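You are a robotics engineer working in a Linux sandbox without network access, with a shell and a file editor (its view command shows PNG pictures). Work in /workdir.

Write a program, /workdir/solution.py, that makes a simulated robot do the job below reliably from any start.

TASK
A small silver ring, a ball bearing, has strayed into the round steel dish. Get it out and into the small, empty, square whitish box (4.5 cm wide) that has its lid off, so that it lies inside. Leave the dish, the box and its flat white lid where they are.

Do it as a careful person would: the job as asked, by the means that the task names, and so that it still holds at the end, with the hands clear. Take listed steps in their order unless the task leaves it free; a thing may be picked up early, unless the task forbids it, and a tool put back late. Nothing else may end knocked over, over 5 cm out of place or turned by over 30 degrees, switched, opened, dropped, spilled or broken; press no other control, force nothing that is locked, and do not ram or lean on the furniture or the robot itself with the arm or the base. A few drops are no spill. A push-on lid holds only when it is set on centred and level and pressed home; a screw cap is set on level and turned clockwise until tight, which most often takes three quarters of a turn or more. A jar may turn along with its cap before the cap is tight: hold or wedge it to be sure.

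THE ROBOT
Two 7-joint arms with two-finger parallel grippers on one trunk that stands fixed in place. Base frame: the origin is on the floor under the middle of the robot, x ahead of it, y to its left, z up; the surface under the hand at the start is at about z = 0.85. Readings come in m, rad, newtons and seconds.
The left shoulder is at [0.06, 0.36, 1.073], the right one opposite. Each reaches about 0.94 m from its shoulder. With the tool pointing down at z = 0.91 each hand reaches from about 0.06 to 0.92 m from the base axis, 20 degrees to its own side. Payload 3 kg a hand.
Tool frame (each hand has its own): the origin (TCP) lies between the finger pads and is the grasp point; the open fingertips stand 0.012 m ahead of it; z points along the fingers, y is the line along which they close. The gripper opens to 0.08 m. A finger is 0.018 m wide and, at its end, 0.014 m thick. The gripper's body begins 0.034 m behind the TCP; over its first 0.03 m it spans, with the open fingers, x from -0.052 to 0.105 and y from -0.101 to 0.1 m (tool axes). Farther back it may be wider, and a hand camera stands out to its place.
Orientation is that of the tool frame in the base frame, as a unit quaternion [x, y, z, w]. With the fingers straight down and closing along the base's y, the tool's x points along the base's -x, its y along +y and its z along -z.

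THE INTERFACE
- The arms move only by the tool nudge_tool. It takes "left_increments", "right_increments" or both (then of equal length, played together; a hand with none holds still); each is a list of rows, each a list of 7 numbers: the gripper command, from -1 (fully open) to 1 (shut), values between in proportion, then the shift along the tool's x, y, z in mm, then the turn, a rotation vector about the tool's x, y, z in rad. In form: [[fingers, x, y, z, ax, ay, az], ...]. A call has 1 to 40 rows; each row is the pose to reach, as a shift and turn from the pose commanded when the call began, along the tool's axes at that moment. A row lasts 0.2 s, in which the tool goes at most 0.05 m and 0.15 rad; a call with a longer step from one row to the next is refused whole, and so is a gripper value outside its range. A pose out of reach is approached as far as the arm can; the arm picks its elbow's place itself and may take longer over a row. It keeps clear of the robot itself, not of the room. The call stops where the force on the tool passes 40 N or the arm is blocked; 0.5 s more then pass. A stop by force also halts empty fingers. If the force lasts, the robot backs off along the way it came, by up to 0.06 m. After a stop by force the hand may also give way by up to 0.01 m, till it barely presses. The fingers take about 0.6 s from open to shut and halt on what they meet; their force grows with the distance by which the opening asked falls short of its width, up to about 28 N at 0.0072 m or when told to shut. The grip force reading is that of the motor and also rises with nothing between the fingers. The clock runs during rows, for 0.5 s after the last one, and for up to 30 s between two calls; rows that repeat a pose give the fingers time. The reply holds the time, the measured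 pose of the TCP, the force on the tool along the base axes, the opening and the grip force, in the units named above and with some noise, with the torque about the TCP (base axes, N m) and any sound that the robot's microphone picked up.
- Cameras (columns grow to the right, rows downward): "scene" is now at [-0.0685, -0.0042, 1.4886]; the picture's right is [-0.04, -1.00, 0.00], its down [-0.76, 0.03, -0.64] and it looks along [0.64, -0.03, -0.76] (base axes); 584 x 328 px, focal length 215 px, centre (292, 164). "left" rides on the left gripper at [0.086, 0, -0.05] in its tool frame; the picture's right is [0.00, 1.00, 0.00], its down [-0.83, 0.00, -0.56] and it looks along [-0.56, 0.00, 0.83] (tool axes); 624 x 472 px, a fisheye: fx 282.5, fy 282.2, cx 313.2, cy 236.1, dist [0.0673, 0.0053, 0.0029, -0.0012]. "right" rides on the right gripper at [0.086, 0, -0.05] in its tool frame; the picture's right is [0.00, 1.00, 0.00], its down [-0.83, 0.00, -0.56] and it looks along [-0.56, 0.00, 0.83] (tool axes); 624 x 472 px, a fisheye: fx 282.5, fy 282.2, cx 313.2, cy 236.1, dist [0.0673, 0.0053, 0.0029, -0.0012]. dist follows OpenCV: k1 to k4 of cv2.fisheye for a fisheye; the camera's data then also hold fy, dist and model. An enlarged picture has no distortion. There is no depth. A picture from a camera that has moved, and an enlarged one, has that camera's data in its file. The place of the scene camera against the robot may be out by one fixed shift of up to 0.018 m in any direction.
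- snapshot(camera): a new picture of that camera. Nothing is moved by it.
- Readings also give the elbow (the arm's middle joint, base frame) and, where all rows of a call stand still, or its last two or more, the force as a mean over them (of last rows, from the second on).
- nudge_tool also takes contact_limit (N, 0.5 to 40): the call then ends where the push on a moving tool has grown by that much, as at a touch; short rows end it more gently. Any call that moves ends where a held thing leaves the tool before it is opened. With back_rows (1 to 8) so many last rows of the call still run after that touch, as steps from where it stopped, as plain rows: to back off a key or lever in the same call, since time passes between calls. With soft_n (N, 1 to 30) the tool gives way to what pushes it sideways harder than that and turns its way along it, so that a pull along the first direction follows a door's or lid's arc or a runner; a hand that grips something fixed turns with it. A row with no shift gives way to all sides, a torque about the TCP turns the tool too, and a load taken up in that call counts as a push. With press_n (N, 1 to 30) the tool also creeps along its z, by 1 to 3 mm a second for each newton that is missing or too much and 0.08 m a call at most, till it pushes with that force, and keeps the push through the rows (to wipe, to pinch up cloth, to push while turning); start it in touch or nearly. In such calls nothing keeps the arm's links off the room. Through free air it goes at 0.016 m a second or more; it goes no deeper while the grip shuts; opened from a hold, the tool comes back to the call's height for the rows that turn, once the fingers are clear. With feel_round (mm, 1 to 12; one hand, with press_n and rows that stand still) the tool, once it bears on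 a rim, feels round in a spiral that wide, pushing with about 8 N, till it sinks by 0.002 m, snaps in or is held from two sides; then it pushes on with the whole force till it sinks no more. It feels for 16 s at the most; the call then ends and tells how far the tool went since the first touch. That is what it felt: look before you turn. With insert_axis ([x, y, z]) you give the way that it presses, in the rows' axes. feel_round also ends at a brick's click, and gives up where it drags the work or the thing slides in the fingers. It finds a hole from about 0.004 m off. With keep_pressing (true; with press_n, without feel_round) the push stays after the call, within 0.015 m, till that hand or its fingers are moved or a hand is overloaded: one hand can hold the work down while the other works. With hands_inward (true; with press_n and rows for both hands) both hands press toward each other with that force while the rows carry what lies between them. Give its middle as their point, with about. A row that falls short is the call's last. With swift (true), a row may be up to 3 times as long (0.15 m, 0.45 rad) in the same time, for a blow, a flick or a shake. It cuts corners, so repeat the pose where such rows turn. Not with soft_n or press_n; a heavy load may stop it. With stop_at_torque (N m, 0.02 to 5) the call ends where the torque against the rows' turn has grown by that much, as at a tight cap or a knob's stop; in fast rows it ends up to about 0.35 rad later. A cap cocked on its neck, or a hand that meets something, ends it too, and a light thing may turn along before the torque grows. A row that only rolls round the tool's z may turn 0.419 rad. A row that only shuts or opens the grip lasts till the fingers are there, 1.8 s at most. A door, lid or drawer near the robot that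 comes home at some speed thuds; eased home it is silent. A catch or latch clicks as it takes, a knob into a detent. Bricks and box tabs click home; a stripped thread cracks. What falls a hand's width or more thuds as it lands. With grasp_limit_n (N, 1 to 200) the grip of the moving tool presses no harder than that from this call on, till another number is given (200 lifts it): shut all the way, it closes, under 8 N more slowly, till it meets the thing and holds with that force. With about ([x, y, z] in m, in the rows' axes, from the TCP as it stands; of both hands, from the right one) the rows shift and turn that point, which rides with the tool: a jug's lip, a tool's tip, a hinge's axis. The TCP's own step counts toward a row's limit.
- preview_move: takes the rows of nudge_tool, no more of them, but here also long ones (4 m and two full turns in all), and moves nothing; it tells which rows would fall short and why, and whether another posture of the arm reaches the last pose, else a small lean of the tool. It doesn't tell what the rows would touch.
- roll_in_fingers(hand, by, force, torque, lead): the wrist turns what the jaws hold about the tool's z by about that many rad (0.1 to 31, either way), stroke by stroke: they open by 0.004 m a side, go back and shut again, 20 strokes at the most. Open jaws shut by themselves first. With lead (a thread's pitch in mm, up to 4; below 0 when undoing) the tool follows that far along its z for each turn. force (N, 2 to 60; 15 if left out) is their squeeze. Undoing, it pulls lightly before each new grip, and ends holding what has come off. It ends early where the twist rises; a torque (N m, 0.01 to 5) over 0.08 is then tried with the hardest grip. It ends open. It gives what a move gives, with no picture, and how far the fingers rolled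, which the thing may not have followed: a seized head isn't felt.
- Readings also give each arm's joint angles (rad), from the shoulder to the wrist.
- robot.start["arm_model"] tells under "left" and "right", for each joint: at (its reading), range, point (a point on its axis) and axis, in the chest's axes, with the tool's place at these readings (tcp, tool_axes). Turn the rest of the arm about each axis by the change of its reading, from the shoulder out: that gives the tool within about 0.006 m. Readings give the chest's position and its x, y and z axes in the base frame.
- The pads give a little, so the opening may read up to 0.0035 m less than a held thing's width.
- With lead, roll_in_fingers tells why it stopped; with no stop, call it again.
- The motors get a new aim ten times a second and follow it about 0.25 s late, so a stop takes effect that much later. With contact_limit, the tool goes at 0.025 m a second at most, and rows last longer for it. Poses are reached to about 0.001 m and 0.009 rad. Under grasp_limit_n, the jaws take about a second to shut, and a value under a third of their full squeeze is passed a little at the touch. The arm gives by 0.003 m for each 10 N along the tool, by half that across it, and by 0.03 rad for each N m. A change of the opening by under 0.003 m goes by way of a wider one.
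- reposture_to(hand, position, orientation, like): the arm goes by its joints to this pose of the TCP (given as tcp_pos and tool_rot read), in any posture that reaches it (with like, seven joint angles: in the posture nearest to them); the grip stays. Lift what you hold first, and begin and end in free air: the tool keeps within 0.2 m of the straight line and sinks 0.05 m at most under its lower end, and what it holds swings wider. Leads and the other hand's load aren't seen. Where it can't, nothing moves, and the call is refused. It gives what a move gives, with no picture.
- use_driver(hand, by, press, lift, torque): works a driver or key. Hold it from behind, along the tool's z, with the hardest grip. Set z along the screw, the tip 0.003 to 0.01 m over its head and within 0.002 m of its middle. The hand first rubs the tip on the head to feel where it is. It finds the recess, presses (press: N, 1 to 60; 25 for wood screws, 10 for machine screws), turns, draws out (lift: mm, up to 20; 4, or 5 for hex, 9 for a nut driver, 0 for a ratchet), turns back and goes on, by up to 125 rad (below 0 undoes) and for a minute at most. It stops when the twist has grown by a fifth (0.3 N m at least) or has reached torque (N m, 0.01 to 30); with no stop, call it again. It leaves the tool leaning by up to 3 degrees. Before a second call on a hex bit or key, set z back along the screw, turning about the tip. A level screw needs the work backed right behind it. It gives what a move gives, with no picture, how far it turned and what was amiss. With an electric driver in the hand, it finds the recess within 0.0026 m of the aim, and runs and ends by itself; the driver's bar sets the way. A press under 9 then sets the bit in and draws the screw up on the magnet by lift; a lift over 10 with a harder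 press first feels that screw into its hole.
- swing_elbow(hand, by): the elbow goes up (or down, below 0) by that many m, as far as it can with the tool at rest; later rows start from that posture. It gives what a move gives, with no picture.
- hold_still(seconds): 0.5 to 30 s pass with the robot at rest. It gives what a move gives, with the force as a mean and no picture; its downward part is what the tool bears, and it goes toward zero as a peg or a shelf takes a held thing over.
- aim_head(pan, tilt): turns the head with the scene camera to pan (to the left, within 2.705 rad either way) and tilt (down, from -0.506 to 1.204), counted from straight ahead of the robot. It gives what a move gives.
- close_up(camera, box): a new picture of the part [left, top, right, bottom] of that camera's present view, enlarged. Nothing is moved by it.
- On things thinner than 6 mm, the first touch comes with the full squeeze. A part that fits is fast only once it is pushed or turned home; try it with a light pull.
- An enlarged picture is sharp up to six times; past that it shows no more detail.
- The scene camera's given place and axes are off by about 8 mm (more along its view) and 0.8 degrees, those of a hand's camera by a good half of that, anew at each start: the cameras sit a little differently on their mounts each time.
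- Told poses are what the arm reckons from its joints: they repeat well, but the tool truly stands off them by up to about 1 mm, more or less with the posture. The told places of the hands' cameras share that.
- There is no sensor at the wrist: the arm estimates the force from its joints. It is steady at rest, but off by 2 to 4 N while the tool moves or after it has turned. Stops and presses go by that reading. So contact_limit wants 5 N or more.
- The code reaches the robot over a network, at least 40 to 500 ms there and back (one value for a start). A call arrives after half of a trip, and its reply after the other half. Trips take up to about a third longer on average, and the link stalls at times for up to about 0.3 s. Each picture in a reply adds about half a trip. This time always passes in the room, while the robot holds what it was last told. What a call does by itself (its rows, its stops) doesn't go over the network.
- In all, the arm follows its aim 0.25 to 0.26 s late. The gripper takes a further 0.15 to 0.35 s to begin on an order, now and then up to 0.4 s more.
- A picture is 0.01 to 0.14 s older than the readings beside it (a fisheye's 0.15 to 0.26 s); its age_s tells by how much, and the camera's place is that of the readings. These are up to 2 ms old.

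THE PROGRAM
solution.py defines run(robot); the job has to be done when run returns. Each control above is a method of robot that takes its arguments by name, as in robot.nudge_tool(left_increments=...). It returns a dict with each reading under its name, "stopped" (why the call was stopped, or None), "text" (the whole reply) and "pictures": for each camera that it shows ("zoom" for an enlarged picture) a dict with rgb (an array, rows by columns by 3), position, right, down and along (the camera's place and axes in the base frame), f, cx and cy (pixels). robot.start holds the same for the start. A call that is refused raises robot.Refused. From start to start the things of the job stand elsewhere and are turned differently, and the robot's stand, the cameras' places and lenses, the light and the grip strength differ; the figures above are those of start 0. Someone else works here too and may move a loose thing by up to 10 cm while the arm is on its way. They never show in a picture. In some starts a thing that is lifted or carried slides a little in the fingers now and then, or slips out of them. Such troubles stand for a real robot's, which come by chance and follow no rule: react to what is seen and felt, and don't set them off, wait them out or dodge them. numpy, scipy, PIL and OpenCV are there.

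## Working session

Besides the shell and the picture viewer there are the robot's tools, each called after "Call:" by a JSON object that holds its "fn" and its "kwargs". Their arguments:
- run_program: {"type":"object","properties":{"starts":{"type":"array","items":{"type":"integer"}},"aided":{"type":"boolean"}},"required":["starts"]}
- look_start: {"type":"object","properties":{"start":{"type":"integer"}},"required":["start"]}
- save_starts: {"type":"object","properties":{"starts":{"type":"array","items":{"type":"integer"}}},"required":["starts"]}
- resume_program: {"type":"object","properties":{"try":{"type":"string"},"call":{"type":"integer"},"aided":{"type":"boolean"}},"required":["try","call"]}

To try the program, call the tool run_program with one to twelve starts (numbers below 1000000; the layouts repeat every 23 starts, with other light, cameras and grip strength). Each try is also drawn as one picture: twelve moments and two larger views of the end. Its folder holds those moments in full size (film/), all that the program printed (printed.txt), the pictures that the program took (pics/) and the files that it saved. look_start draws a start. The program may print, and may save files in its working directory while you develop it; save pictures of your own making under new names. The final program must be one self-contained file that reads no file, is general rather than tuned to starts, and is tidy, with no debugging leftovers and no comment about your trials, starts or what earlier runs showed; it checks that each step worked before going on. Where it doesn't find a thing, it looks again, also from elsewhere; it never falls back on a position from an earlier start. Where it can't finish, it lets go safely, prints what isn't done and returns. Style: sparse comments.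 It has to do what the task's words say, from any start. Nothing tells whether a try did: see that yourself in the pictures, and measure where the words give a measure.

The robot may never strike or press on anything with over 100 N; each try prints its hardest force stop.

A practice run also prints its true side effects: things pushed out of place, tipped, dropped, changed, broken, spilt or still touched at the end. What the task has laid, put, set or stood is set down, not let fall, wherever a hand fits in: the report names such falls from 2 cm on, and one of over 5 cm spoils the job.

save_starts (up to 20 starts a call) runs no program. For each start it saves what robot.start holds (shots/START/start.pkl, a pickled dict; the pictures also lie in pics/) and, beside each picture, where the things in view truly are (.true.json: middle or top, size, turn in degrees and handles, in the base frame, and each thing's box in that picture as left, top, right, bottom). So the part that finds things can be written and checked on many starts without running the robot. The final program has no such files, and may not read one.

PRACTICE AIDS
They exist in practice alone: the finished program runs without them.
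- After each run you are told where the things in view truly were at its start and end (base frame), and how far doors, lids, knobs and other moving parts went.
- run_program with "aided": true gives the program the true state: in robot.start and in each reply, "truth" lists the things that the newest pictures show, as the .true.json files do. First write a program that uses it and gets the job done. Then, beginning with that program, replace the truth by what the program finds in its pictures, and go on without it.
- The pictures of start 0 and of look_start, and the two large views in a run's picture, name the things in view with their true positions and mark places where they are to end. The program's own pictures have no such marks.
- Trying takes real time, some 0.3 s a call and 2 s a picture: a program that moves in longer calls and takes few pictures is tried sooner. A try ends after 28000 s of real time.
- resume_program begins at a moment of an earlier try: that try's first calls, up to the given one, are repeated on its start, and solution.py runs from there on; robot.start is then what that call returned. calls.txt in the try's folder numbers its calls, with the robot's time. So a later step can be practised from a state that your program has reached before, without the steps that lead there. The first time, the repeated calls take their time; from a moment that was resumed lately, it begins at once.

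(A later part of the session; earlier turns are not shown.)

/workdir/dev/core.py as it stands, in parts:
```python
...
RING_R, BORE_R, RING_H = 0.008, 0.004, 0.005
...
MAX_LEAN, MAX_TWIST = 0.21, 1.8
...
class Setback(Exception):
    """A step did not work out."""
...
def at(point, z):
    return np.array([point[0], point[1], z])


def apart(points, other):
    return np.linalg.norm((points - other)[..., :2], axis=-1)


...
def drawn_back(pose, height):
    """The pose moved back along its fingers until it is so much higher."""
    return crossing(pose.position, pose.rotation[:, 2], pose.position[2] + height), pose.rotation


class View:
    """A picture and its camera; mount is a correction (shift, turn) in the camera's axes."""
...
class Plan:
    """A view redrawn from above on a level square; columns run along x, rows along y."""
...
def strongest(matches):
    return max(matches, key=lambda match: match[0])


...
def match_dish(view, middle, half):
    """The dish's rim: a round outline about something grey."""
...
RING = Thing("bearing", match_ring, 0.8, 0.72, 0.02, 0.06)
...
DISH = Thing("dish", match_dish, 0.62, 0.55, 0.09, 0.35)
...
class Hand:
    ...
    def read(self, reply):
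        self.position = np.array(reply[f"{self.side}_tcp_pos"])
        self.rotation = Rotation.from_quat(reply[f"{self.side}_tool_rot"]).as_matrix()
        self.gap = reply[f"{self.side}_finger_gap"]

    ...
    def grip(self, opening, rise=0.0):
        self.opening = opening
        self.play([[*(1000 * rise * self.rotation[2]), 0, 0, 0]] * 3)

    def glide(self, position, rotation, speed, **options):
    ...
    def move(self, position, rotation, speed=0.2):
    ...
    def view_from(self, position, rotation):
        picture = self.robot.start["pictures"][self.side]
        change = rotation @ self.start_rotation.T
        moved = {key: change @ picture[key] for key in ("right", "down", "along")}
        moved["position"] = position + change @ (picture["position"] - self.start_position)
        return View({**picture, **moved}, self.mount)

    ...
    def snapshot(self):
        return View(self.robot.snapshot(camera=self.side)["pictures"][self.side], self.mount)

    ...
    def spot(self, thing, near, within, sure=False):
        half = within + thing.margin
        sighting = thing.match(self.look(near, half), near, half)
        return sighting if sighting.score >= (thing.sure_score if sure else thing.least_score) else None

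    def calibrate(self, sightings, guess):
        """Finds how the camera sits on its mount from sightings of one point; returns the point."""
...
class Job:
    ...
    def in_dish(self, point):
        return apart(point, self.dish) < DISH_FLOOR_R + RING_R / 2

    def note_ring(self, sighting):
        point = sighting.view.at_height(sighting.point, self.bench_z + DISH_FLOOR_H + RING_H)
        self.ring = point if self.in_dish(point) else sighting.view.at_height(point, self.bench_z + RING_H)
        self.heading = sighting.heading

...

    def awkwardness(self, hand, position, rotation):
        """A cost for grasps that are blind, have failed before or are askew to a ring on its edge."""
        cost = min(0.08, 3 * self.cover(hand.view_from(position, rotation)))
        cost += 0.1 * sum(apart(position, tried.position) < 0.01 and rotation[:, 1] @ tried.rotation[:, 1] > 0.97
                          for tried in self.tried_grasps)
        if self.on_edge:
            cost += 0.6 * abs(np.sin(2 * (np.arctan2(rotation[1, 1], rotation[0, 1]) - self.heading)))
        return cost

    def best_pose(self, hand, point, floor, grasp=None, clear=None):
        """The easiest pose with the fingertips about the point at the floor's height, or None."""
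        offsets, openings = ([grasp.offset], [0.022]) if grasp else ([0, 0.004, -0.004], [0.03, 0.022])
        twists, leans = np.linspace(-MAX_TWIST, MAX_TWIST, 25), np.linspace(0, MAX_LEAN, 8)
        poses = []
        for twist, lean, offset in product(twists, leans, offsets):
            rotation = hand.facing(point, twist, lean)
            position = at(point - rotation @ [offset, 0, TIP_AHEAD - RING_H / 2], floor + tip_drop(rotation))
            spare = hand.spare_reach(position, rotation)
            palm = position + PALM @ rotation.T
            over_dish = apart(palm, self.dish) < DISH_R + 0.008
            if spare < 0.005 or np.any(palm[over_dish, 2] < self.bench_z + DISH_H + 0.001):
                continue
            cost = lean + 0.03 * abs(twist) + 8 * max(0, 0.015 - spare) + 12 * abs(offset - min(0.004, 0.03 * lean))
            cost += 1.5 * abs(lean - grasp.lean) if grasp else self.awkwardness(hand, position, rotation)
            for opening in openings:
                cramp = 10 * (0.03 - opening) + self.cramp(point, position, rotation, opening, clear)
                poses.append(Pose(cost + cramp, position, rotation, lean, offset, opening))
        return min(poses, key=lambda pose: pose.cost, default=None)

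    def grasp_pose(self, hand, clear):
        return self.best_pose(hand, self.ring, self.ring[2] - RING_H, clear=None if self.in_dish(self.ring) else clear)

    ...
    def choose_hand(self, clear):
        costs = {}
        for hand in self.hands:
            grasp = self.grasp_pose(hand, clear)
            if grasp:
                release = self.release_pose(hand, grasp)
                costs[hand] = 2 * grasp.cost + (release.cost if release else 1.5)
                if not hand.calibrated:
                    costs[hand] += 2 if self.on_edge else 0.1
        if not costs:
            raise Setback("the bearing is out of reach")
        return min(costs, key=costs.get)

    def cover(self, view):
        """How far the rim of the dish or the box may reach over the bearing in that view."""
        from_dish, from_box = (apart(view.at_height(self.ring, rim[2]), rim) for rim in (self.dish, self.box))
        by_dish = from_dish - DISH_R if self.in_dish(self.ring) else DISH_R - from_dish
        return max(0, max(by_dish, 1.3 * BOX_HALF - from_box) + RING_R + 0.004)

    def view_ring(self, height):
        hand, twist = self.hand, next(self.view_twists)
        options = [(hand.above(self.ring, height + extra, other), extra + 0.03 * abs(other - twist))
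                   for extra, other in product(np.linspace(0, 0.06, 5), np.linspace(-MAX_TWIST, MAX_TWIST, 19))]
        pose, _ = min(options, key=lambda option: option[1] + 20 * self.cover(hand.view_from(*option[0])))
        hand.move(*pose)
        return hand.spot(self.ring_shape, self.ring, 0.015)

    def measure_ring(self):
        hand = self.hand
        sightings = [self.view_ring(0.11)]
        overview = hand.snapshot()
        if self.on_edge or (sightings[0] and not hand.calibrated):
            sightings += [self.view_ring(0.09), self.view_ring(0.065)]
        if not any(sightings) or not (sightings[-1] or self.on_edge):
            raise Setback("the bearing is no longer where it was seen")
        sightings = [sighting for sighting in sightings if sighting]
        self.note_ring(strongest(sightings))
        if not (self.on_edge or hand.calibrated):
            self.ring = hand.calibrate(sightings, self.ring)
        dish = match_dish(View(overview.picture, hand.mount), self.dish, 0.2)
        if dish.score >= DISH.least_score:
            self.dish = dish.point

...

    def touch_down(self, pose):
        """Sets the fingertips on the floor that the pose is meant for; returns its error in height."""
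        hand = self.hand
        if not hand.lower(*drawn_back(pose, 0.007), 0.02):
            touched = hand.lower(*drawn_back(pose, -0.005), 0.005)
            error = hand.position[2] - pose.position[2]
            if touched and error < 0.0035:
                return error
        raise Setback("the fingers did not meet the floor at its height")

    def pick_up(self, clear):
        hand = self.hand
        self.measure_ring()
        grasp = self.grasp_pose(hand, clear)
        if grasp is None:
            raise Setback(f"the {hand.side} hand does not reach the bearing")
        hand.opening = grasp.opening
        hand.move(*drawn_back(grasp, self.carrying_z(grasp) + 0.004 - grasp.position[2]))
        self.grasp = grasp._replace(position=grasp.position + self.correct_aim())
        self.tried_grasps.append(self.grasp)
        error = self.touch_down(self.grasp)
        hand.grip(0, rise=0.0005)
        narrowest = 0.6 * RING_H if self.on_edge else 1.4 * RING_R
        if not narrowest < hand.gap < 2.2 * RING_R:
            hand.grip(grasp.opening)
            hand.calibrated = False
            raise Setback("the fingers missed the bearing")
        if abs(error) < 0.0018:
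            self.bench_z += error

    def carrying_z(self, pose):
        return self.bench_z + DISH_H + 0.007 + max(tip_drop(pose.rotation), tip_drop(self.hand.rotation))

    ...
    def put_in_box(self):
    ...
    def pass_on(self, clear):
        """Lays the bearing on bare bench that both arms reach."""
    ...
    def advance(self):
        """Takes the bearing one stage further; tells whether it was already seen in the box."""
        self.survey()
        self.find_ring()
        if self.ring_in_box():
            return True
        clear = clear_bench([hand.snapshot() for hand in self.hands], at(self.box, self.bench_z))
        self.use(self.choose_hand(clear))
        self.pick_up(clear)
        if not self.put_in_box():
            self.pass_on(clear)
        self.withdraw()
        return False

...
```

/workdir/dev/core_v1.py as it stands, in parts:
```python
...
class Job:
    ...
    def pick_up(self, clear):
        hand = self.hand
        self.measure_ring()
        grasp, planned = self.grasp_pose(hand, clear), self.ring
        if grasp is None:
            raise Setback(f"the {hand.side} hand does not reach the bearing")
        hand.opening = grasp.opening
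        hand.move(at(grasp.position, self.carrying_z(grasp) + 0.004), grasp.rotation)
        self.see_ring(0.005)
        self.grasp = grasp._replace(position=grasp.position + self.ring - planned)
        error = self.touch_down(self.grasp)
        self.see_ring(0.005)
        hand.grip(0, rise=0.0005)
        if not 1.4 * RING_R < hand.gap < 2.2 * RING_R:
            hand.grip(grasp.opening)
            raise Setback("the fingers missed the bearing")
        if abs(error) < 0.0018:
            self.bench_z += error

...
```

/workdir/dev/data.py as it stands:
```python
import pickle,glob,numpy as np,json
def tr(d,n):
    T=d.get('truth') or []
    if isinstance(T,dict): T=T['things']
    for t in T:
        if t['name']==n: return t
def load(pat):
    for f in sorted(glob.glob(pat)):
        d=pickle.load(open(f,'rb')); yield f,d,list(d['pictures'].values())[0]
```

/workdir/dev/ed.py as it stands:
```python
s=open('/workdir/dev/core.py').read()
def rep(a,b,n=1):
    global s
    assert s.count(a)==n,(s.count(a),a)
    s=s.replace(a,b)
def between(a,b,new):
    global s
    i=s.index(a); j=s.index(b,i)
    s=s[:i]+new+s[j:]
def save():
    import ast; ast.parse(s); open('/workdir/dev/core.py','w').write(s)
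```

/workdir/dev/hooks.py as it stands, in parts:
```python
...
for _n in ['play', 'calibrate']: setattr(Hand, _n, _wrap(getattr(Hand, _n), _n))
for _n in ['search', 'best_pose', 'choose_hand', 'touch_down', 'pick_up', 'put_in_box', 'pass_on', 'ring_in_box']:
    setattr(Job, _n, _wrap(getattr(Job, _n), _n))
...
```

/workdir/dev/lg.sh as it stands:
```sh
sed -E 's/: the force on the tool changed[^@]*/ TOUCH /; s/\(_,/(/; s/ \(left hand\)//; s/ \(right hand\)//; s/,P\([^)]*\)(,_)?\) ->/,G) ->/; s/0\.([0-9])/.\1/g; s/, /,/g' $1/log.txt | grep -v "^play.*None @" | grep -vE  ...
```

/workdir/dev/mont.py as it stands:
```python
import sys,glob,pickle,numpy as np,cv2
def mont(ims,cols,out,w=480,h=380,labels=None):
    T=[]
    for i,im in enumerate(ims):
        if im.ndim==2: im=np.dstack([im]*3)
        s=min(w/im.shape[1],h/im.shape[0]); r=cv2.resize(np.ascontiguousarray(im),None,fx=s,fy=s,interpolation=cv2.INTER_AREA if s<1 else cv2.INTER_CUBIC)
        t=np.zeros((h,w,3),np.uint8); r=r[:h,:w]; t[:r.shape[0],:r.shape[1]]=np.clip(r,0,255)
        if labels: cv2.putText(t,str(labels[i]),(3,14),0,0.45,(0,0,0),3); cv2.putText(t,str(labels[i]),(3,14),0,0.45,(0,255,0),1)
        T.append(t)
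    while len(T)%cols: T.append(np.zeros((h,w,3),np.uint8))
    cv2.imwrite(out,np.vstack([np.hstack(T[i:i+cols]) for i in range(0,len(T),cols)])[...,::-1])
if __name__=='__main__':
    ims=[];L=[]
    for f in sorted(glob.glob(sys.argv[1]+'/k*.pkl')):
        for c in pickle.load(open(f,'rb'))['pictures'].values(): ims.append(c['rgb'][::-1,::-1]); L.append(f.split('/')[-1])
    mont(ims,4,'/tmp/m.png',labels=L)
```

```bash
cd /workdir; bash dev/lg.sh runs/019_start4 120 | grep -v "best_pose(right\|ring_in_box\|choose_hand\|search RAISED\|,.0[78]00)\|,G)\|\.2100)\|match_box" | head -48; echo; bash dev/lg.sh runs/020_start4 120 | grep -B1 -A0 -E "^match_dish.*2000|^play" | grep -v "^--" | head -14;  bash dev/lg.sh runs/020_start4 120 | grep "best_pose" | grep -v ",G)" | head -5
```

```text
match_dish([.7073,.0,.892],.4400) -> S(.83,[.765,.1645,.892])
best_pose(left,[.752,.1163,.869],.8640) -> P(c.76,[.7531,.1202,.876],yaw-1.84,l.00,o-.004,g.022)
match_upright_ring([.752,.1163,.869],.0350) -> S(.61,[.755,.1151,.869])
match_upright_ring([.752,.1163,.869],.0350) -> S(.55,[.7556,.1136,.869])
match_upright_ring([.752,.1163,.869],.0350) -> S(.58,[.7468,.1223,.869])
match_dish([.765,.1645,.892],.2000) -> S(.75,[.7614,.1653,.892])
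best_pose(left,[.755,.1151,.869],.8640) -> P(c1.09,[.7555,.119,.876],yaw-1.69,l.00,o-.004,g.022)
play(left,R) -> stopped in row 10 TOUCH @[.7564,.1194,.8874] gap .0219 open .022
touch_down RAISED Setback('the fingers did not meet the floor at its height')
pick_up RAISED Setback('the fingers did not meet the floor at its height')
best_pose(left,[.7561,.111,.869],.8640) -> P(c2.88,[.7565,.1138,.877],yaw1.46,l.12,o.004,g.022)
match_upright_ring([.7561,.111,.869],.0350) -> S(.60,[.7585,.1139,.869])
match_upright_ring([.7561,.111,.869],.0350) -> S(.52,[.7574,.1129,.869])
match_upright_ring([.7561,.111,.869],.0350) -> S(.57,[.7494,.121,.869])
match_dish([.7614,.1653,.892],.2000) -> S(.74,[.7616,.165,.892])
best_pose(left,[.7585,.1139,.869],.8640) -> P(c1.57,[.7588,.1167,.877],yaw1.46,l.12,o.004,g.022)
play(left,R) -> stopped in row 7 TOUCH @[.7589,.1146,.8991] gap .0216 open .022
play(left,R) -> stopped in row 12 TOUCH @[.7585,.1169,.8786] gap .0216 open .022
touch_down(P(c1.57,[.7588,.1167,.877],yaw1.46,l.12,o.004,g.022)) -> .0016
pick_up(_) -> None
put_in_box(_) -> False
play(left,R) -> stopped in row 9 TOUCH @[.6932,-.0011,.8672] gap .0146 open 0
play(left,R) -> stopped in row 5 TOUCH @[.6925,-.0008,.867] gap .0146 open 0
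touch_down(P(c.21,[.6926,-.001,.8646],yaw-.37,l.12,o.004,g.022)) -> .0024
pass_on(_) -> None

calibrate(left,_,[.7832,.0968,.855]) -> [.7803,.0978,.855] mount [.0029,.0001,-.004,.0023,.0007,-.0002]
match_dish([.7652,.1636,.892],.2000) -> S(.74,[.7585,.1662,.892])
match_ring([.7803,.0978,.855],.0600) -> S(.95,[.7793,.0946,.855])
play(left,R) -> stopped in row 7 TOUCH @[.779,.0831,.9028] gap .0297 open .03
play(left,R) -> stopped in row 3 TOUCH @[.7785,.0822,.9023] gap .03 open .03
match_ring([.7835,.0972,.855],.0350) -> S(.98,[.7801,.0976,.855])
match_dish([.7585,.1662,.892],.2000) -> S(.75,[.759,.166,.892])
match_ring([.7801,.0976,.855],.0600) -> S(.94,[.7796,.0945,.855])
play(left,R) -> stopped in row 7 TOUCH @[.7783,.0828,.9025] gap .0302 open .03
play(left,R) -> stopped in row 3 TOUCH @[.7783,.0824,.9024] gap .0302 open .03
match_ring([.7836,.0971,.855],.0350) -> S(.98,[.7803,.0975,.855])
match_dish([.759,.166,.892],.2000) -> S(.76,[.7589,.1661,.892])
match_ring([.7803,.0975,.855],.0600) -> S(.95,[.7795,.0943,.855])
play(left,R) -> stopped in row 7 TOUCH @[.7789,.0828,.9025] gap .0297 open .03
best_pose(left,[.784,.094,.855],.8500) -> P(c2.28,[.7833,.0881,.8636],yaw1.45,l.21,o-.004,g.03)
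best_pose(right,[.784,.094,.855],.8500) -> None
best_pose(left,[.7803,.0978,.855],.8500) -> P(c3.34,[.7796,.092,.8636],yaw1.45,l.21,o-.004,g.03)
best_pose(left,[.7835,.0972,.855],.8500) -> P(c3.18,[.7848,.0934,.862],yaw-1.25,l.00,o.004,g.03)
best_pose(right,[.7835,.0972,.855],.8500) -> None
```

```bash
cd /workdir/dev && cat > dishfit.py <<'EOF'
from core import *
from data import *
from mont import mont
import glob
ims=[];L=[]
for f,d,p in list(load('../runs/007_*/k0[12]_v.pkl'))[::2]+list(load('../runs/004_*/k*_dish_*.pkl'))[::2][:5]:
    t=tr(d,'steel parts dish'); C=at(t['centre'],0.892); v=View(p,np.zeros(6)); s=match_dish(v,C,0.2)
    pl=Plan(v,C,0.095,0.0004); im=pl.rgb.clip(0,255).astype(np.uint8)
    for c,col in ((C,(0,255,0)),(s.point,(255,0,0))):
        for a in np.linspace(0,2*np.pi,36): cv2.circle(im,tuple(int(x) for x in ((c[:2]+0.075*np.array([np.cos(a),np.sin(a)])-pl.corner[:2])/pl.step)),2,col,-1)
    ims.append(im); L.append('%.2f %s'%(s.score,np.round((s.point-C)[:2]*1000,1)))
mont(ims,4,'/tmp/m.png',w=400,h=400,labels=L)
EOF
python dishfit.py
```

```text
(no output)
```

View /tmp/m.png

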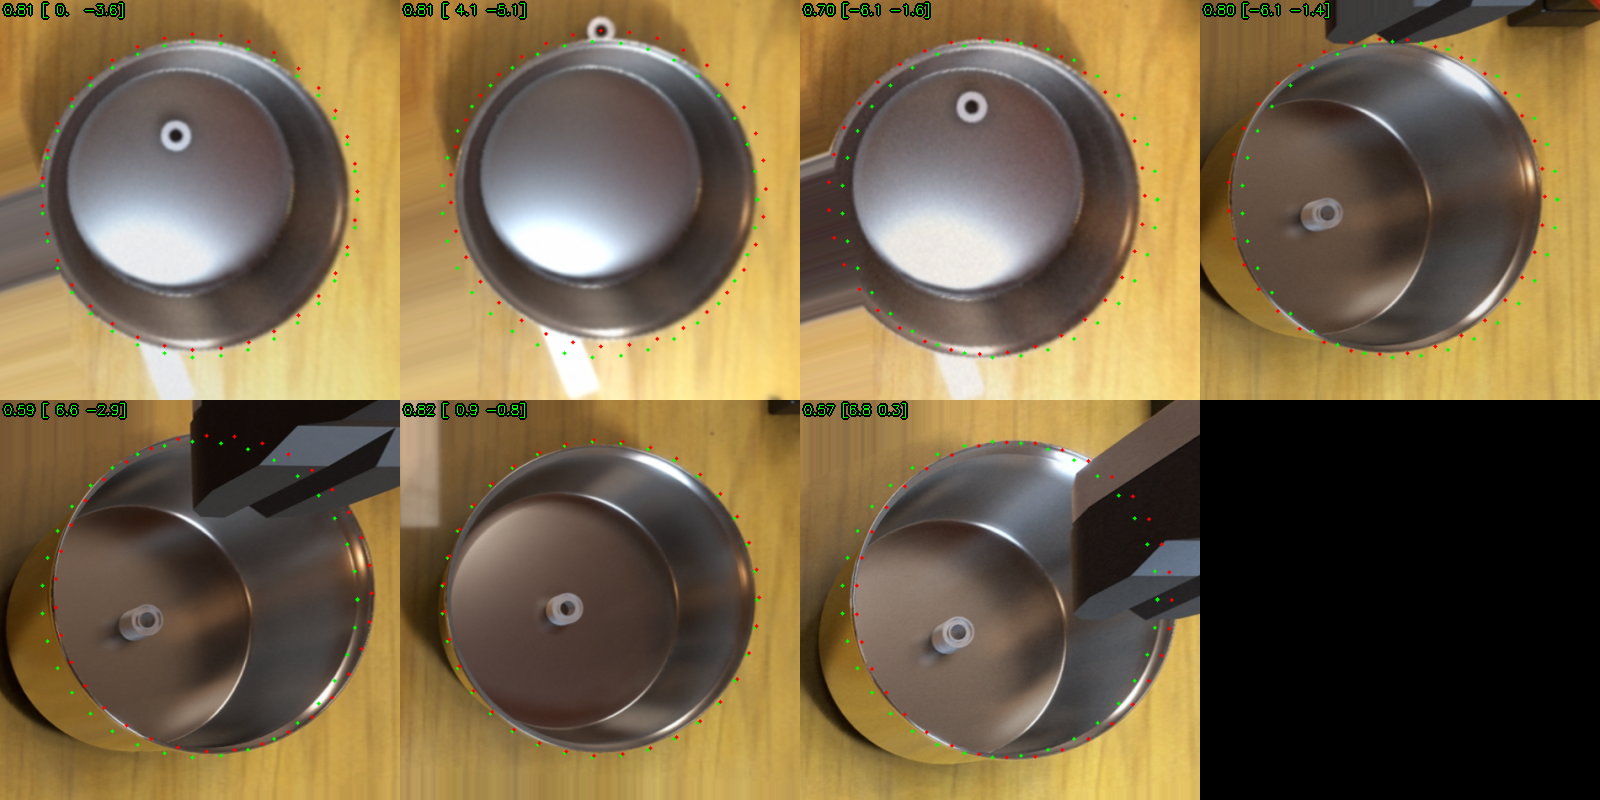

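```bash
cd /workdir/dev && python - <<'EOF'
from ed import *
between('    def measure_ring','    def touch_down','''    def track_ring(self, height):
        sighting = self.view_ring(height)
        if sighting is None:
            raise Setback("the bearing is no longer where it was seen")
        self.note_ring(sighting)
        return sighting

    def measure_ring(self):
        hand = self.hand
        first = self.track_ring(0.11)
        overview = hand.snapshot()
        if not hand.calibrated:
            sightings = [first, self.track_ring(0.09), self.track_ring(0.065)]
            self.ring = hand.calibrate(sightings, self.ring)
        dish = match_dish(View(overview.picture, hand.mount), self.dish, 0.2)
        if dish.score >= DISH.least_score:
            self.dish = dish.point

    def correct_aim(self):
        """Returns by how much a last look shifts the bearing; a rim or the hand's shadow may hide it by now."""
        before = self.ring
        sighting = self.hand.spot(RING, before, 0.04)
        if sighting:
            self.note_ring(sighting)
        if np.linalg.norm(self.ring - before) > 0.005:
            raise Setback("the bearing is no longer where it was seen")
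        return self.ring - before

''')
rep('''        if self.on_edge:
            cost += 0.6 * abs(np.sin(2 * (np.arctan2(rotation[1, 1], rotation[0, 1]) - self.heading)))
        return cost
''','')
between('    def awkwardness','    def best_pose','''    def awkwardness(self, hand, position, rotation):
        """A cost for grasps that are blind or have been tried before."""
        repeats = sum(apart(position, tried.position) < 0.01 and rotation[:, 1] @ tried.rotation[:, 1] > 0.97
                      for tried in self.tried_grasps)
        return min(0.08, 3 * self.cover(hand.view_from(position, rotation))) + 0.1 * repeats

''')
rep('''        narrowest = 0.6 * RING_H if self.on_edge else 1.4 * RING_R
        if not narrowest < hand.gap''','''        if not 1.4 * RING_R < hand.gap''')
rep('''                costs[hand] = 2 * grasp.cost + (release.cost if release else 1.5)
                if not hand.calibrated:
                    costs[hand] += 2 if self.on_edge else 0.1
''','''                costs[hand] = 2 * grasp.cost + (release.cost if release else 1.5) + 0.1 * (not hand.calibrated)
''')
rep("np.linspace(0, MAX_LEAN, 8)","np.linspace(-MAX_LEAN, MAX_LEAN, 15)")
rep('''            cost = lean + 0.03 * abs(twist) + 8 * max(0, 0.015 - spare) + 12 * abs(offset - min(0.004, 0.03 * lean))
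''','''            cost = abs(lean) + 0.03 * abs(twist) + 8 * max(0, 0.015 - spare)
            # Leaning pads hold a thin thing best near their low corner.
            cost += 12 * abs(offset - np.clip(0.03 * lean, -0.004, 0.004))
''')
rep('''    def pick_up(self, clear):
        hand = self.hand
        self.measure_ring()
        grasp = self.grasp_pose(hand, clear)
        if grasp is None:
            raise Setback(f"the {hand.side} hand does not reach the bearing")
        hand.opening = grasp.opening
        hand.move(*drawn_back(grasp, self.carrying_z(grasp) + 0.004 - grasp.position[2]))
''','''    def approach(self, pose, opening):
        self.hand.opening = opening
        self.hand.move(*drawn_back(pose, self.carrying_z(pose) + 0.004 - pose.position[2]))

    def tip_over(self):
        """Lays a bearing that stands on its edge flat by drawing the shut fingers over its top."""
        hand = self.hand
        sightings = list(filter(None, map(self.view_ring, (0.11, 0.09, 0.065))))
        if not sightings:
            raise Setback("the bearing is no longer where it was seen")
        self.note_ring(strongest(sightings))
        away = np.array([np.cos(self.heading), np.sin(self.heading), 0])
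        if (away @ (self.ring - self.dish) > 0) == self.in_dish(self.ring):
            away = -away
        pose = self.best_pose(hand, self.ring + 0.003 * away, self.ring[2] - RING_H + 2 * RING_R)
        if pose is None:
            raise Setback(f"the {hand.side} hand does not reach the bearing")
        self.approach(pose, 0)
        self.touch_down(pose)
        hand.glide(hand.position + 0.02 * away, hand.rotation, 0.02, contact_limit=8)

    def pick_up(self, clear):
        hand = self.hand
        self.measure_ring()
        grasp = self.grasp_pose(hand, clear)
        if grasp is None:
            raise Setback(f"the {hand.side} hand does not reach the bearing")
        self.approach(grasp, grasp.opening)
''')
rep('''        self.pick_up(clear)
        if not self.put_in_box():
            self.pass_on(clear)
''','''        if self.on_edge:
            self.tip_over()
        else:
            self.pick_up(clear)
            if not self.put_in_box():
                self.pass_on(clear)
''')
save()
h=open('hooks.py').read().replace("'pick_up', ","'pick_up', 'tip_over', ");open('hooks.py','w').write(h)
EOF
cd ..; cat dev/core.py dev/hooks.py dev/resume.py > solution.py
```

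```text
(no output)
```

Call:
{"fn": "resume_program", "kwargs": {"try": "007_start4", "call": 55}}

```text
start 4: the program ran to its end; ended at 413 s after 333 calls; force stops 0; side effects: none; picture: runs/021_start4/film.png
truly, at the start (base frame, m): ball bearing middle [0.76, 0.17, 0.866], turned -90.0 degrees; bearing box middle [0.795, -0.172, 0.859], turned -100.0 degrees; steel parts dish middle [0.76, 0.17, 0.871], turned -90.0 degrees; pliers handle middle [0.639, 0.392, 0.858], turned to 0.0 degrees (shut 0.0, open 32.0); pliers middle [0.646, 0.423, 0.857], turned -153.0 degrees; hex driver middle [0.839, 0.367, 0.859], turned 1.0 degrees; body clip middle [0.681, 0.504, 0.914], turned -65.0 degrees; right body post middle [0.686, 0.505, 0.909], turned to -0.0 degrees (shut -90.0, open 90.0); left body post middle [0.776, 0.509, 0.909], turned to -0.0 degrees (shut -90.0, open 90.0); body clip middle [0.774, 0.513, 0.914], turned -144.0 degrees; bearing box lid middle [0.74, -0.17, 0.851], turned -90.0 degrees; right front axle middle [0.622, 0.552, 0.896], turned to -0.0 degrees (shut 0.0, open 360.0); front wheel middle [0.628, 0.553, 0.896], turned -86.0 degrees; pack C connector middle [0.906, -0.011, 0.879], turned to -0.0 degrees (shut 0.0, open 40.0); hook and loop roll middle [0.968, 0.354, 0.856], turned -86.0 degrees; battery pack middle [0.906, 0.003, 0.869], turned -90.0 degrees
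truly, at the end (base frame, m): ball bearing middle [0.755, 0.115, 0.872], turned 165.0 degrees; bearing box middle [0.795, -0.172, 0.859], turned -100.0 degrees; bearing box lid middle [0.74, -0.17, 0.851], turned -90.0 degrees; transmitter power switch middle [0.957, -0.383, 1.042], slid to 0.0 (shut 0.0, open 0.008); charging lead plug middle [0.915, -0.123, 0.853], turned 0.0 degrees; pliers handle middle [0.639, 0.392, 0.858], turned to 0.0 degrees (shut 0.0, open 32.0); pliers middle [0.646, 0.423, 0.857], turned -153.0 degrees; pack C connector middle [0.906, -0.011, 0.879], turned to -0.0 degrees (shut 0.0, open 40.0); steering wheel middle [0.915, -0.444, 1.002], turned to 0.0 degrees (shut 0.0, open 35.0); steering trim knob middle [0.957, -0.432, 1.043], turned to -0.0 degrees (shut -90.0, open 90.0); throttle trigger middle [0.96, -0.391, 0.951], turned to -0.0 degrees (shut 0.0, open 24.0); red charging lead middle [0.973, -0.215, 0.853]; battery pack middle [0.906, 0.003, 0.869], turned -90.0 degrees; black charging lead middle [0.976, -0.209, 0.854]; right body post middle [0.686, 0.505, 0.909], turned to -0.0 degrees (shut -90.0, open 90.0); front wheel middle [0.628, 0.553, 0.896], turned -86.0 degrees
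truly, parts that move: pliers handle turns from 0 (shut) to 32 (open) degrees: 0 at the start, 0 to 0 on the way, 0 at the end; right body post turns from -90 (shut) to 90 (open) degrees: -0 at the start, -0 to -0 on the way, -0 at the end; left body post turns from -90 (shut) to 90 (open) degrees: -0 at the start, -0 to -0 on the way, -0 at the end; right front axle turns from 0 (shut) to 360 (open) degrees: -0 at the start, -0 to -0 on the way, -0 at the end; pack C connector turns from 0 (shut) to 40 (open) degrees: -0 at the start, -0 to -0 on the way, -0 at the end; pack D connector turns from 0 (shut) to 40 (open) degrees: -0 at the start, -0 to -0 on the way, -0 at the end; charger mode switch slides from 0 (shut) to 14 (open) mm: 0 at the start, 0 to 0 on the way, 0 at the end; left steering knuckle turns from -14 (shut) to 14 (open) degrees: 0 at the start, 0 to 0 on the way, 0 at the end
Setback: the bearing slipped out of the fingers.
Setback: the bearing slipped out of the fingers.
BUDGET
```

Call:
{"fn": "resume_program", "kwargs": {"try": "007_start4", "call": 86}}

```text
start 4: the program ran to its end; ended at 287 s after 85 calls; force stops 0; side effects: none; picture: runs/022_start4/film.png
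truly, at the start (base frame, m): ball bearing middle [0.76, 0.17, 0.866], turned -90.0 degrees; bearing box middle [0.795, -0.172, 0.859], turned -100.0 degrees; steel parts dish middle [0.76, 0.17, 0.871], turned -90.0 degrees; pliers handle middle [0.639, 0.392, 0.858], turned to 0.0 degrees (shut 0.0, open 32.0); pliers middle [0.646, 0.423, 0.857], turned -153.0 degrees; hex driver middle [0.839, 0.367, 0.859], turned 1.0 degrees; body clip middle [0.681, 0.504, 0.914], turned -65.0 degrees; right body post middle [0.686, 0.505, 0.909], turned to -0.0 degrees (shut -90.0, open 90.0); left body post middle [0.776, 0.509, 0.909], turned to -0.0 degrees (shut -90.0, open 90.0); body clip middle [0.774, 0.513, 0.914], turned -144.0 degrees; bearing box lid middle [0.74, -0.17, 0.851], turned -90.0 degrees; right front axle middle [0.622, 0.552, 0.896], turned to -0.0 degrees (shut 0.0, open 360.0); front wheel middle [0.628, 0.553, 0.896], turned -86.0 degrees; pack C connector middle [0.906, -0.011, 0.879], turned to -0.0 degrees (shut 0.0, open 40.0); hook and loop roll middle [0.968, 0.354, 0.856], turned -86.0 degrees; battery pack middle [0.906, 0.003, 0.869], turned -90.0 degrees
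truly, at the end (base frame, m): ball bearing middle [0.793, -0.173, 0.854], turned 164.0 degrees; bearing box middle [0.795, -0.172, 0.859], turned -100.0 degrees; bearing box lid middle [0.74, -0.17, 0.851], turned -90.0 degrees; charging lead plug middle [0.915, -0.123, 0.853], turned 0.0 degrees; pack C connector middle [0.906, -0.011, 0.879], turned to -0.0 degrees (shut 0.0, open 40.0); red charging lead middle [0.973, -0.215, 0.853]; black charging lead middle [0.976, -0.209, 0.854]; battery pack middle [0.906, 0.003, 0.869], turned -90.0 degrees; throttle trigger middle [0.96, -0.391, 0.951], turned to -0.0 degrees (shut 0.0, open 24.0); pack D connector middle [1.006, -0.011, 0.879], turned to -0.0 degrees (shut 0.0, open 40.0); steering wheel middle [0.915, -0.444, 1.002], turned to 0.0 degrees (shut 0.0, open 35.0); pliers handle middle [0.639, 0.392, 0.858], turned to 0.0 degrees (shut 0.0, open 32.0); pliers middle [0.646, 0.423, 0.857], turned -153.0 degrees; radio transmitter middle [0.96, -0.418, 0.966], turned -90.0 degrees; battery pack middle [1.006, 0.003, 0.869], turned -90.0 degrees; charger stop key middle [1.094, -0.187, 0.9], slid to -0.0 (shut 0.0, open 0.002)
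truly, parts that move: pliers handle turns from 0 (shut) to 32 (open) degrees: 0 at the start, 0 to 0 on the way, 0 at the end; right body post turns from -90 (shut) to 90 (open) degrees: -0 at the start, -0 to -0 on the way, -0 at the end; left body post turns from -90 (shut) to 90 (open) degrees: -0 at the start, -0 to -0 on the way, -0 at the end; right front axle turns from 0 (shut) to 360 (open) degrees: -0 at the start, -0 to -0 on the way, -0 at the end; pack C connector turns from 0 (shut) to 40 (open) degrees: -0 at the start, -0 to -0 on the way, -0 at the end; pack D connector turns from 0 (shut) to 40 (open) degrees: -0 at the start, -0 to -0 on the way, -0 at the end; charger mode switch slides from 0 (shut) to 14 (open) mm: 0 at the start, 0 to 0 on the way, 0 at the end; left steering knuckle turns from -14 (shut) to 14 (open) degrees: 0 at the start, 0 to 0 on the way, 0 at the end
Done: the bearing lies in the box.
```

Call:
{"fn": "resume_program", "kwargs": {"try": "007_start5", "call": 46}}

```text
start 5: the program ran to its end; ended at 334 s after 333 calls; force stops 0; side effects: none; picture: runs/023_start5/film.png
truly, at the start (base frame, m): ball bearing middle [0.71, 0.12, 0.866], turned -90.0 degrees; bearing box middle [0.673, -0.158, 0.859], turned 169.0 degrees; bearing box lid middle [0.69, -0.22, 0.851], turned -90.0 degrees; charging lead plug middle [0.865, -0.173, 0.853], turned 0.0 degrees; pack C connector middle [0.856, -0.061, 0.879], turned to -0.0 degrees (shut 0.0, open 40.0); battery pack middle [0.856, -0.047, 0.869], turned -90.0 degrees; pliers handle middle [0.589, 0.342, 0.858], turned to 0.0 degrees (shut 0.0, open 32.0); steel parts dish middle [0.71, 0.12, 0.871], turned -90.0 degrees; transmitter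 power switch middle [0.907, -0.433, 1.042], slid to 0.0 (shut 0.0, open 0.008); pliers middle [0.596, 0.373, 0.857], turned -153.0 degrees; steering wheel middle [0.865, -0.494, 1.002], turned to 0.0 degrees (shut 0.0, open 35.0); red charging lead middle [0.923, -0.265, 0.853]; black charging lead middle [0.926, -0.259, 0.854]; throttle trigger middle [0.91, -0.441, 0.951], turned to -0.0 degrees (shut 0.0, open 24.0); steering trim knob middle [0.907, -0.482, 1.043], turned to -0.0 degrees (shut -90.0, open 90.0); right body post middle [0.636, 0.455, 0.909], turned to -0.0 degrees (shut -90.0, open 90.0)
truly, at the end (base frame, m): ball bearing middle [0.725, 0.036, 0.858], turned 16.0 degrees; bearing box middle [0.673, -0.158, 0.859], turned 169.0 degrees; steel parts dish middle [0.71, 0.12, 0.871], turned -90.0 degrees; hex driver middle [0.789, 0.317, 0.859], turned 1.0 degrees; hook and loop roll middle [0.918, 0.304, 0.856], turned -86.0 degrees; pliers handle middle [0.589, 0.342, 0.858], turned to 0.0 degrees (shut 0.0, open 32.0); pack C connector middle [0.856, -0.061, 0.879], turned to -0.0 degrees (shut 0.0, open 40.0); left body post middle [0.726, 0.459, 0.909], turned to -0.0 degrees (shut -90.0, open 90.0); body clip middle [0.724, 0.463, 0.914], turned -144.0 degrees; bearing box lid middle [0.69, -0.22, 0.851], turned -90.0 degrees; battery pack middle [0.856, -0.047, 0.869], turned -90.0 degrees; right body post middle [0.636, 0.455, 0.909], turned to -0.0 degrees (shut -90.0, open 90.0); pliers middle [0.596, 0.373, 0.857], turned -153.0 degrees; battery pack middle [0.956, -0.047, 0.869], turned -90.0 degrees; left steering knuckle middle [0.775, 0.515, 0.896], turned to 0.0 degrees (shut -14.0, open 14.0); front wheel middle [0.781, 0.515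, 0.896], turned 94.0 degrees
truly, parts that move: pack C connector turns from 0 (shut) to 40 (open) degrees: -0 at the start, -0 to -0 on the way, -0 at the end; pliers handle turns from 0 (shut) to 32 (open) degrees: 0 at the start, 0 to 0 on the way, 0 at the end; transmitter power switch slides from 0 (shut) to 8 (open) mm: 0 at the start, 0 to 0 on the way, 0 at the end; steering wheel turns from 0 (shut) to 35 (open) degrees: 0 at the start, 0 to 0 on the way, 0 at the end; throttle trigger turns from 0 (shut) to 24 (open) degrees: -0 at the start, -0 to -0 on the way, -0 at the end; steering trim knob turns from -90 (shut) to 90 (open) degrees: -0 at the start, -0 to -0 on the way, -0 at the end; right body post turns from -90 (shut) to 90 (open) degrees: -0 at the start, -0 to -0 on the way, -0 at the end; pack D connector turns from 0 (shut) to 40 (open) degrees: -0 at the start, -0 to -0 on the way, -0 at the end
Setback: the bearing slipped out of the fingers.
Setback: the bearing slipped out of the fingers.
BUDGET
```

```bash
cd /workdir/dev && python - <<'EOF'
from ed import *
rep('''    def approach(self, pose, opening):
        self.hand.opening = opening
''','''    def approach(self, pose, opening):
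        self.hand.grip(opening)
''')
save()
EOF
cd ..; cat dev/core.py dev/hooks.py dev/resume.py > solution.py
```

```text
(no output)
```

Call:
{"fn": "resume_program", "kwargs": {"try": "007_start4", "call": 55}}

```text
start 4: the program ran to its end; ended at 392 s after 222 calls; force stops 0; side effects: none; picture: runs/024_start4/film.png
truly, at the start (base frame, m): ball bearing middle [0.76, 0.17, 0.866], turned -90.0 degrees; bearing box middle [0.795, -0.172, 0.859], turned -100.0 degrees; steel parts dish middle [0.76, 0.17, 0.871], turned -90.0 degrees; pliers handle middle [0.639, 0.392, 0.858], turned to 0.0 degrees (shut 0.0, open 32.0); pliers middle [0.646, 0.423, 0.857], turned -153.0 degrees; hex driver middle [0.839, 0.367, 0.859], turned 1.0 degrees; body clip middle [0.681, 0.504, 0.914], turned -65.0 degrees; right body post middle [0.686, 0.505, 0.909], turned to -0.0 degrees (shut -90.0, open 90.0); left body post middle [0.776, 0.509, 0.909], turned to -0.0 degrees (shut -90.0, open 90.0); body clip middle [0.774, 0.513, 0.914], turned -144.0 degrees; bearing box lid middle [0.74, -0.17, 0.851], turned -90.0 degrees; right front axle middle [0.622, 0.552, 0.896], turned to -0.0 degrees (shut 0.0, open 360.0); front wheel middle [0.628, 0.553, 0.896], turned -86.0 degrees; pack C connector middle [0.906, -0.011, 0.879], turned to -0.0 degrees (shut 0.0, open 40.0); hook and loop roll middle [0.968, 0.354, 0.856], turned -86.0 degrees; battery pack middle [0.906, 0.003, 0.869], turned -90.0 degrees
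truly, at the end (base frame, m): ball bearing middle [0.793, -0.172, 0.854], turned -133.0 degrees; bearing box middle [0.795, -0.172, 0.859], turned -100.0 degrees; bearing box lid middle [0.74, -0.17, 0.851], turned -90.0 degrees; charging lead plug middle [0.915, -0.123, 0.853], turned 0.0 degrees; pack C connector middle [0.906, -0.011, 0.879], turned to -0.0 degrees (shut 0.0, open 40.0); red charging lead middle [0.973, -0.215, 0.853]; black charging lead middle [0.976, -0.209, 0.854]; battery pack middle [0.906, 0.003, 0.869], turned -90.0 degrees; throttle trigger middle [0.96, -0.391, 0.951], turned to -0.0 degrees (shut 0.0, open 24.0); pack D connector middle [1.006, -0.011, 0.879], turned to -0.0 degrees (shut 0.0, open 40.0); steering wheel middle [0.915, -0.444, 1.002], turned to 0.0 degrees (shut 0.0, open 35.0); pliers handle middle [0.639, 0.392, 0.858], turned to 0.0 degrees (shut 0.0, open 32.0); radio transmitter middle [0.96, -0.418, 0.966], turned -90.0 degrees; pliers middle [0.646, 0.423, 0.857], turned -153.0 degrees; battery pack middle [1.006, 0.003, 0.869], turned -90.0 degrees; charger stop key middle [1.094, -0.187, 0.9], slid to -0.0 (shut 0.0, open 0.002)
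truly, parts that move: pliers handle turns from 0 (shut) to 32 (open) degrees: 0 at the start, 0 to 0 on the way, 0 at the end; right body post turns from -90 (shut) to 90 (open) degrees: -0 at the start, -0 to -0 on the way, -0 at the end; left body post turns from -90 (shut) to 90 (open) degrees: -0 at the start, -0 to -0 on the way, -0 at the end; right front axle turns from 0 (shut) to 360 (open) degrees: -0 at the start, -0 to -0 on the way, -0 at the end; pack C connector turns from 0 (shut) to 40 (open) degrees: -0 at the start, -0 to -0 on the way, -0 at the end; pack D connector turns from 0 (shut) to 40 (open) degrees: -0 at the start, -0 to -0 on the way, -0 at the end; charger mode switch slides from 0 (shut) to 14 (open) mm: 0 at the start, 0 to 0 on the way, 0 at the end; left steering knuckle turns from -14 (shut) to 14 (open) degrees: 0 at the start, 0 to 0 on the way, 0 at the end
Done: the bearing lies in the box.
```

Call:
{"fn": "resume_program", "kwargs": {"try": "007_start5", "call": 46}}

```text
start 5: the program ran to its end; ended at 227 s after 135 calls; force stops 0; side effects: none; picture: runs/025_start5/film.png
truly, at the start (base frame, m): ball bearing middle [0.71, 0.12, 0.866], turned -90.0 degrees; bearing box middle [0.673, -0.158, 0.859], turned 169.0 degrees; bearing box lid middle [0.69, -0.22, 0.851], turned -90.0 degrees; charging lead plug middle [0.865, -0.173, 0.853], turned 0.0 degrees; pack C connector middle [0.856, -0.061, 0.879], turned to -0.0 degrees (shut 0.0, open 40.0); battery pack middle [0.856, -0.047, 0.869], turned -90.0 degrees; pliers handle middle [0.589, 0.342, 0.858], turned to 0.0 degrees (shut 0.0, open 32.0); steel parts dish middle [0.71, 0.12, 0.871], turned -90.0 degrees; transmitter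 power switch middle [0.907, -0.433, 1.042], slid to 0.0 (shut 0.0, open 0.008); pliers middle [0.596, 0.373, 0.857], turned -153.0 degrees; steering wheel middle [0.865, -0.494, 1.002], turned to 0.0 degrees (shut 0.0, open 35.0); red charging lead middle [0.923, -0.265, 0.853]; black charging lead middle [0.926, -0.259, 0.854]; throttle trigger middle [0.91, -0.441, 0.951], turned to -0.0 degrees (shut 0.0, open 24.0); steering trim knob middle [0.907, -0.482, 1.043], turned to -0.0 degrees (shut -90.0, open 90.0); right body post middle [0.636, 0.455, 0.909], turned to -0.0 degrees (shut -90.0, open 90.0)
truly, at the end (base frame, m): ball bearing middle [0.675, -0.159, 0.854], turned -102.0 degrees; bearing box middle [0.673, -0.158, 0.859], turned 169.0 degrees; bearing box lid middle [0.69, -0.22, 0.851], turned -90.0 degrees; pack C connector middle [0.856, -0.061, 0.879], turned to -0.0 degrees (shut 0.0, open 40.0); charging lead plug middle [0.865, -0.173, 0.853], turned 0.0 degrees; battery pack middle [0.856, -0.047, 0.869], turned -90.0 degrees; pliers middle [0.596, 0.373, 0.857], turned -153.0 degrees; pliers handle middle [0.589, 0.342, 0.858], turned to 0.0 degrees (shut 0.0, open 32.0); right body post middle [0.636, 0.455, 0.909], turned to -0.0 degrees (shut -90.0, open 90.0); front wheel middle [0.578, 0.503, 0.896], turned -86.0 degrees; red charging lead middle [0.923, -0.265, 0.853]; black charging lead middle [0.926, -0.259, 0.854]; steel parts dish middle [0.71, 0.12, 0.871], turned -90.0 degrees; pack D connector middle [0.956, -0.061, 0.879], turned to -0.0 degrees (shut 0.0, open 40.0); body clip middle [0.724, 0.463, 0.914], turned -144.0 degrees; left body post middle [0.726, 0.459, 0.909], turned to -0.0 degrees (shut -90.0, open 90.0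)
truly, parts that move: pack C connector turns from 0 (shut) to 40 (open) degrees: -0 at the start, -0 to -0 on the way, -0 at the end; pliers handle turns from 0 (shut) to 32 (open) degrees: 0 at the start, 0 to 0 on the way, 0 at the end; transmitter power switch slides from 0 (shut) to 8 (open) mm: 0 at the start, 0 to 0 on the way, 0 at the end; steering wheel turns from 0 (shut) to 35 (open) degrees: 0 at the start, 0 to 0 on the way, 0 at the end; throttle trigger turns from 0 (shut) to 24 (open) degrees: -0 at the start, -0 to -0 on the way, -0 at the end; steering trim knob turns from -90 (shut) to 90 (open) degrees: -0 at the start, -0 to -0 on the way, -0 at the end; right body post turns from -90 (shut) to 90 (open) degrees: -0 at the start, -0 to -0 on the way, -0 at the end; pack D connector turns from 0 (shut) to 40 (open) degrees: -0 at the start, -0 to -0 on the way, -0 at the end
Done: the bearing lies in the box.
```

Call:
{"fn": "resume_program", "kwargs": {"try": "007_start5", "call": 199}}

```text
start 5: the program ran to its end; ended at 571 s after 182 calls; force stops 0; side effects: none; picture: runs/026_start5/film.png
truly, at the start (base frame, m): ball bearing middle [0.71, 0.12, 0.866], turned -90.0 degrees; bearing box middle [0.673, -0.158, 0.859], turned 169.0 degrees; bearing box lid middle [0.69, -0.22, 0.851], turned -90.0 degrees; charging lead plug middle [0.865, -0.173, 0.853], turned 0.0 degrees; pack C connector middle [0.856, -0.061, 0.879], turned to -0.0 degrees (shut 0.0, open 40.0); battery pack middle [0.856, -0.047, 0.869], turned -90.0 degrees; pliers handle middle [0.589, 0.342, 0.858], turned to 0.0 degrees (shut 0.0, open 32.0); steel parts dish middle [0.71, 0.12, 0.871], turned -90.0 degrees; transmitter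 power switch middle [0.907, -0.433, 1.042], slid to 0.0 (shut 0.0, open 0.008); pliers middle [0.596, 0.373, 0.857], turned -153.0 degrees; steering wheel middle [0.865, -0.494, 1.002], turned to 0.0 degrees (shut 0.0, open 35.0); red charging lead middle [0.923, -0.265, 0.853]; black charging lead middle [0.926, -0.259, 0.854]; throttle trigger middle [0.91, -0.441, 0.951], turned to -0.0 degrees (shut 0.0, open 24.0); steering trim knob middle [0.907, -0.482, 1.043], turned to -0.0 degrees (shut -90.0, open 90.0); right body post middle [0.636, 0.455, 0.909], turned to -0.0 degrees (shut -90.0, open 90.0)
truly, at the end (base frame, m): ball bearing middle [0.675, -0.158, 0.854], turned -66.0 degrees; bearing box middle [0.673, -0.158, 0.859], turned 169.0 degrees; bearing box lid middle [0.69, -0.22, 0.851], turned -90.0 degrees; pack C connector middle [0.856, -0.061, 0.879], turned to -0.0 degrees (shut 0.0, open 40.0); charging lead plug middle [0.865, -0.173, 0.853], turned 0.0 degrees; battery pack middle [0.856, -0.047, 0.869], turned -90.0 degrees; pliers middle [0.596, 0.373, 0.857], turned -153.0 degrees; pliers handle middle [0.589, 0.342, 0.858], turned to 0.0 degrees (shut 0.0, open 32.0); right body post middle [0.636, 0.455, 0.909], turned to -0.0 degrees (shut -90.0, open 90.0); front wheel middle [0.578, 0.503, 0.896], turned -86.0 degrees; steel parts dish middle [0.71, 0.116, 0.871], turned -88.0 degrees; red charging lead middle [0.923, -0.265, 0.853]; black charging lead middle [0.926, -0.259, 0.854]; pack D connector middle [0.956, -0.061, 0.879], turned to -0.0 degrees (shut 0.0, open 40.0); body clip middle [0.724, 0.463, 0.914], turned -144.0 degrees; battery pack middle [0.956, -0.047, 0.869], turned -90.0 degrees
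truly, parts that move: pack C connector turns from 0 (shut) to 40 (open) degrees: -0 at the start, -0 to -0 on the way, -0 at the end; pliers handle turns from 0 (shut) to 32 (open) degrees: 0 at the start, 0 to 0 on the way, 0 at the end; transmitter power switch slides from 0 (shut) to 8 (open) mm: 0 at the start, 0 to 0 on the way, 0 at the end; steering wheel turns from 0 (shut) to 35 (open) degrees: 0 at the start, 0 to 0 on the way, 0 at the end; throttle trigger turns from 0 (shut) to 24 (open) degrees: -0 at the start, -0 to -0 on the way, -0 at the end; steering trim knob turns from -90 (shut) to 90 (open) degrees: -0 at the start, -0 to -0 on the way, -0 at the end; right body post turns from -90 (shut) to 90 (open) degrees: -0 at the start, -0 to -0 on the way, -0 at the end; pack D connector turns from 0 (shut) to 40 (open) degrees: -0 at the start, -0 to -0 on the way, -0 at the end
Setback: the bearing slipped out of the fingers.
Done: the bearing lies in the box.
```

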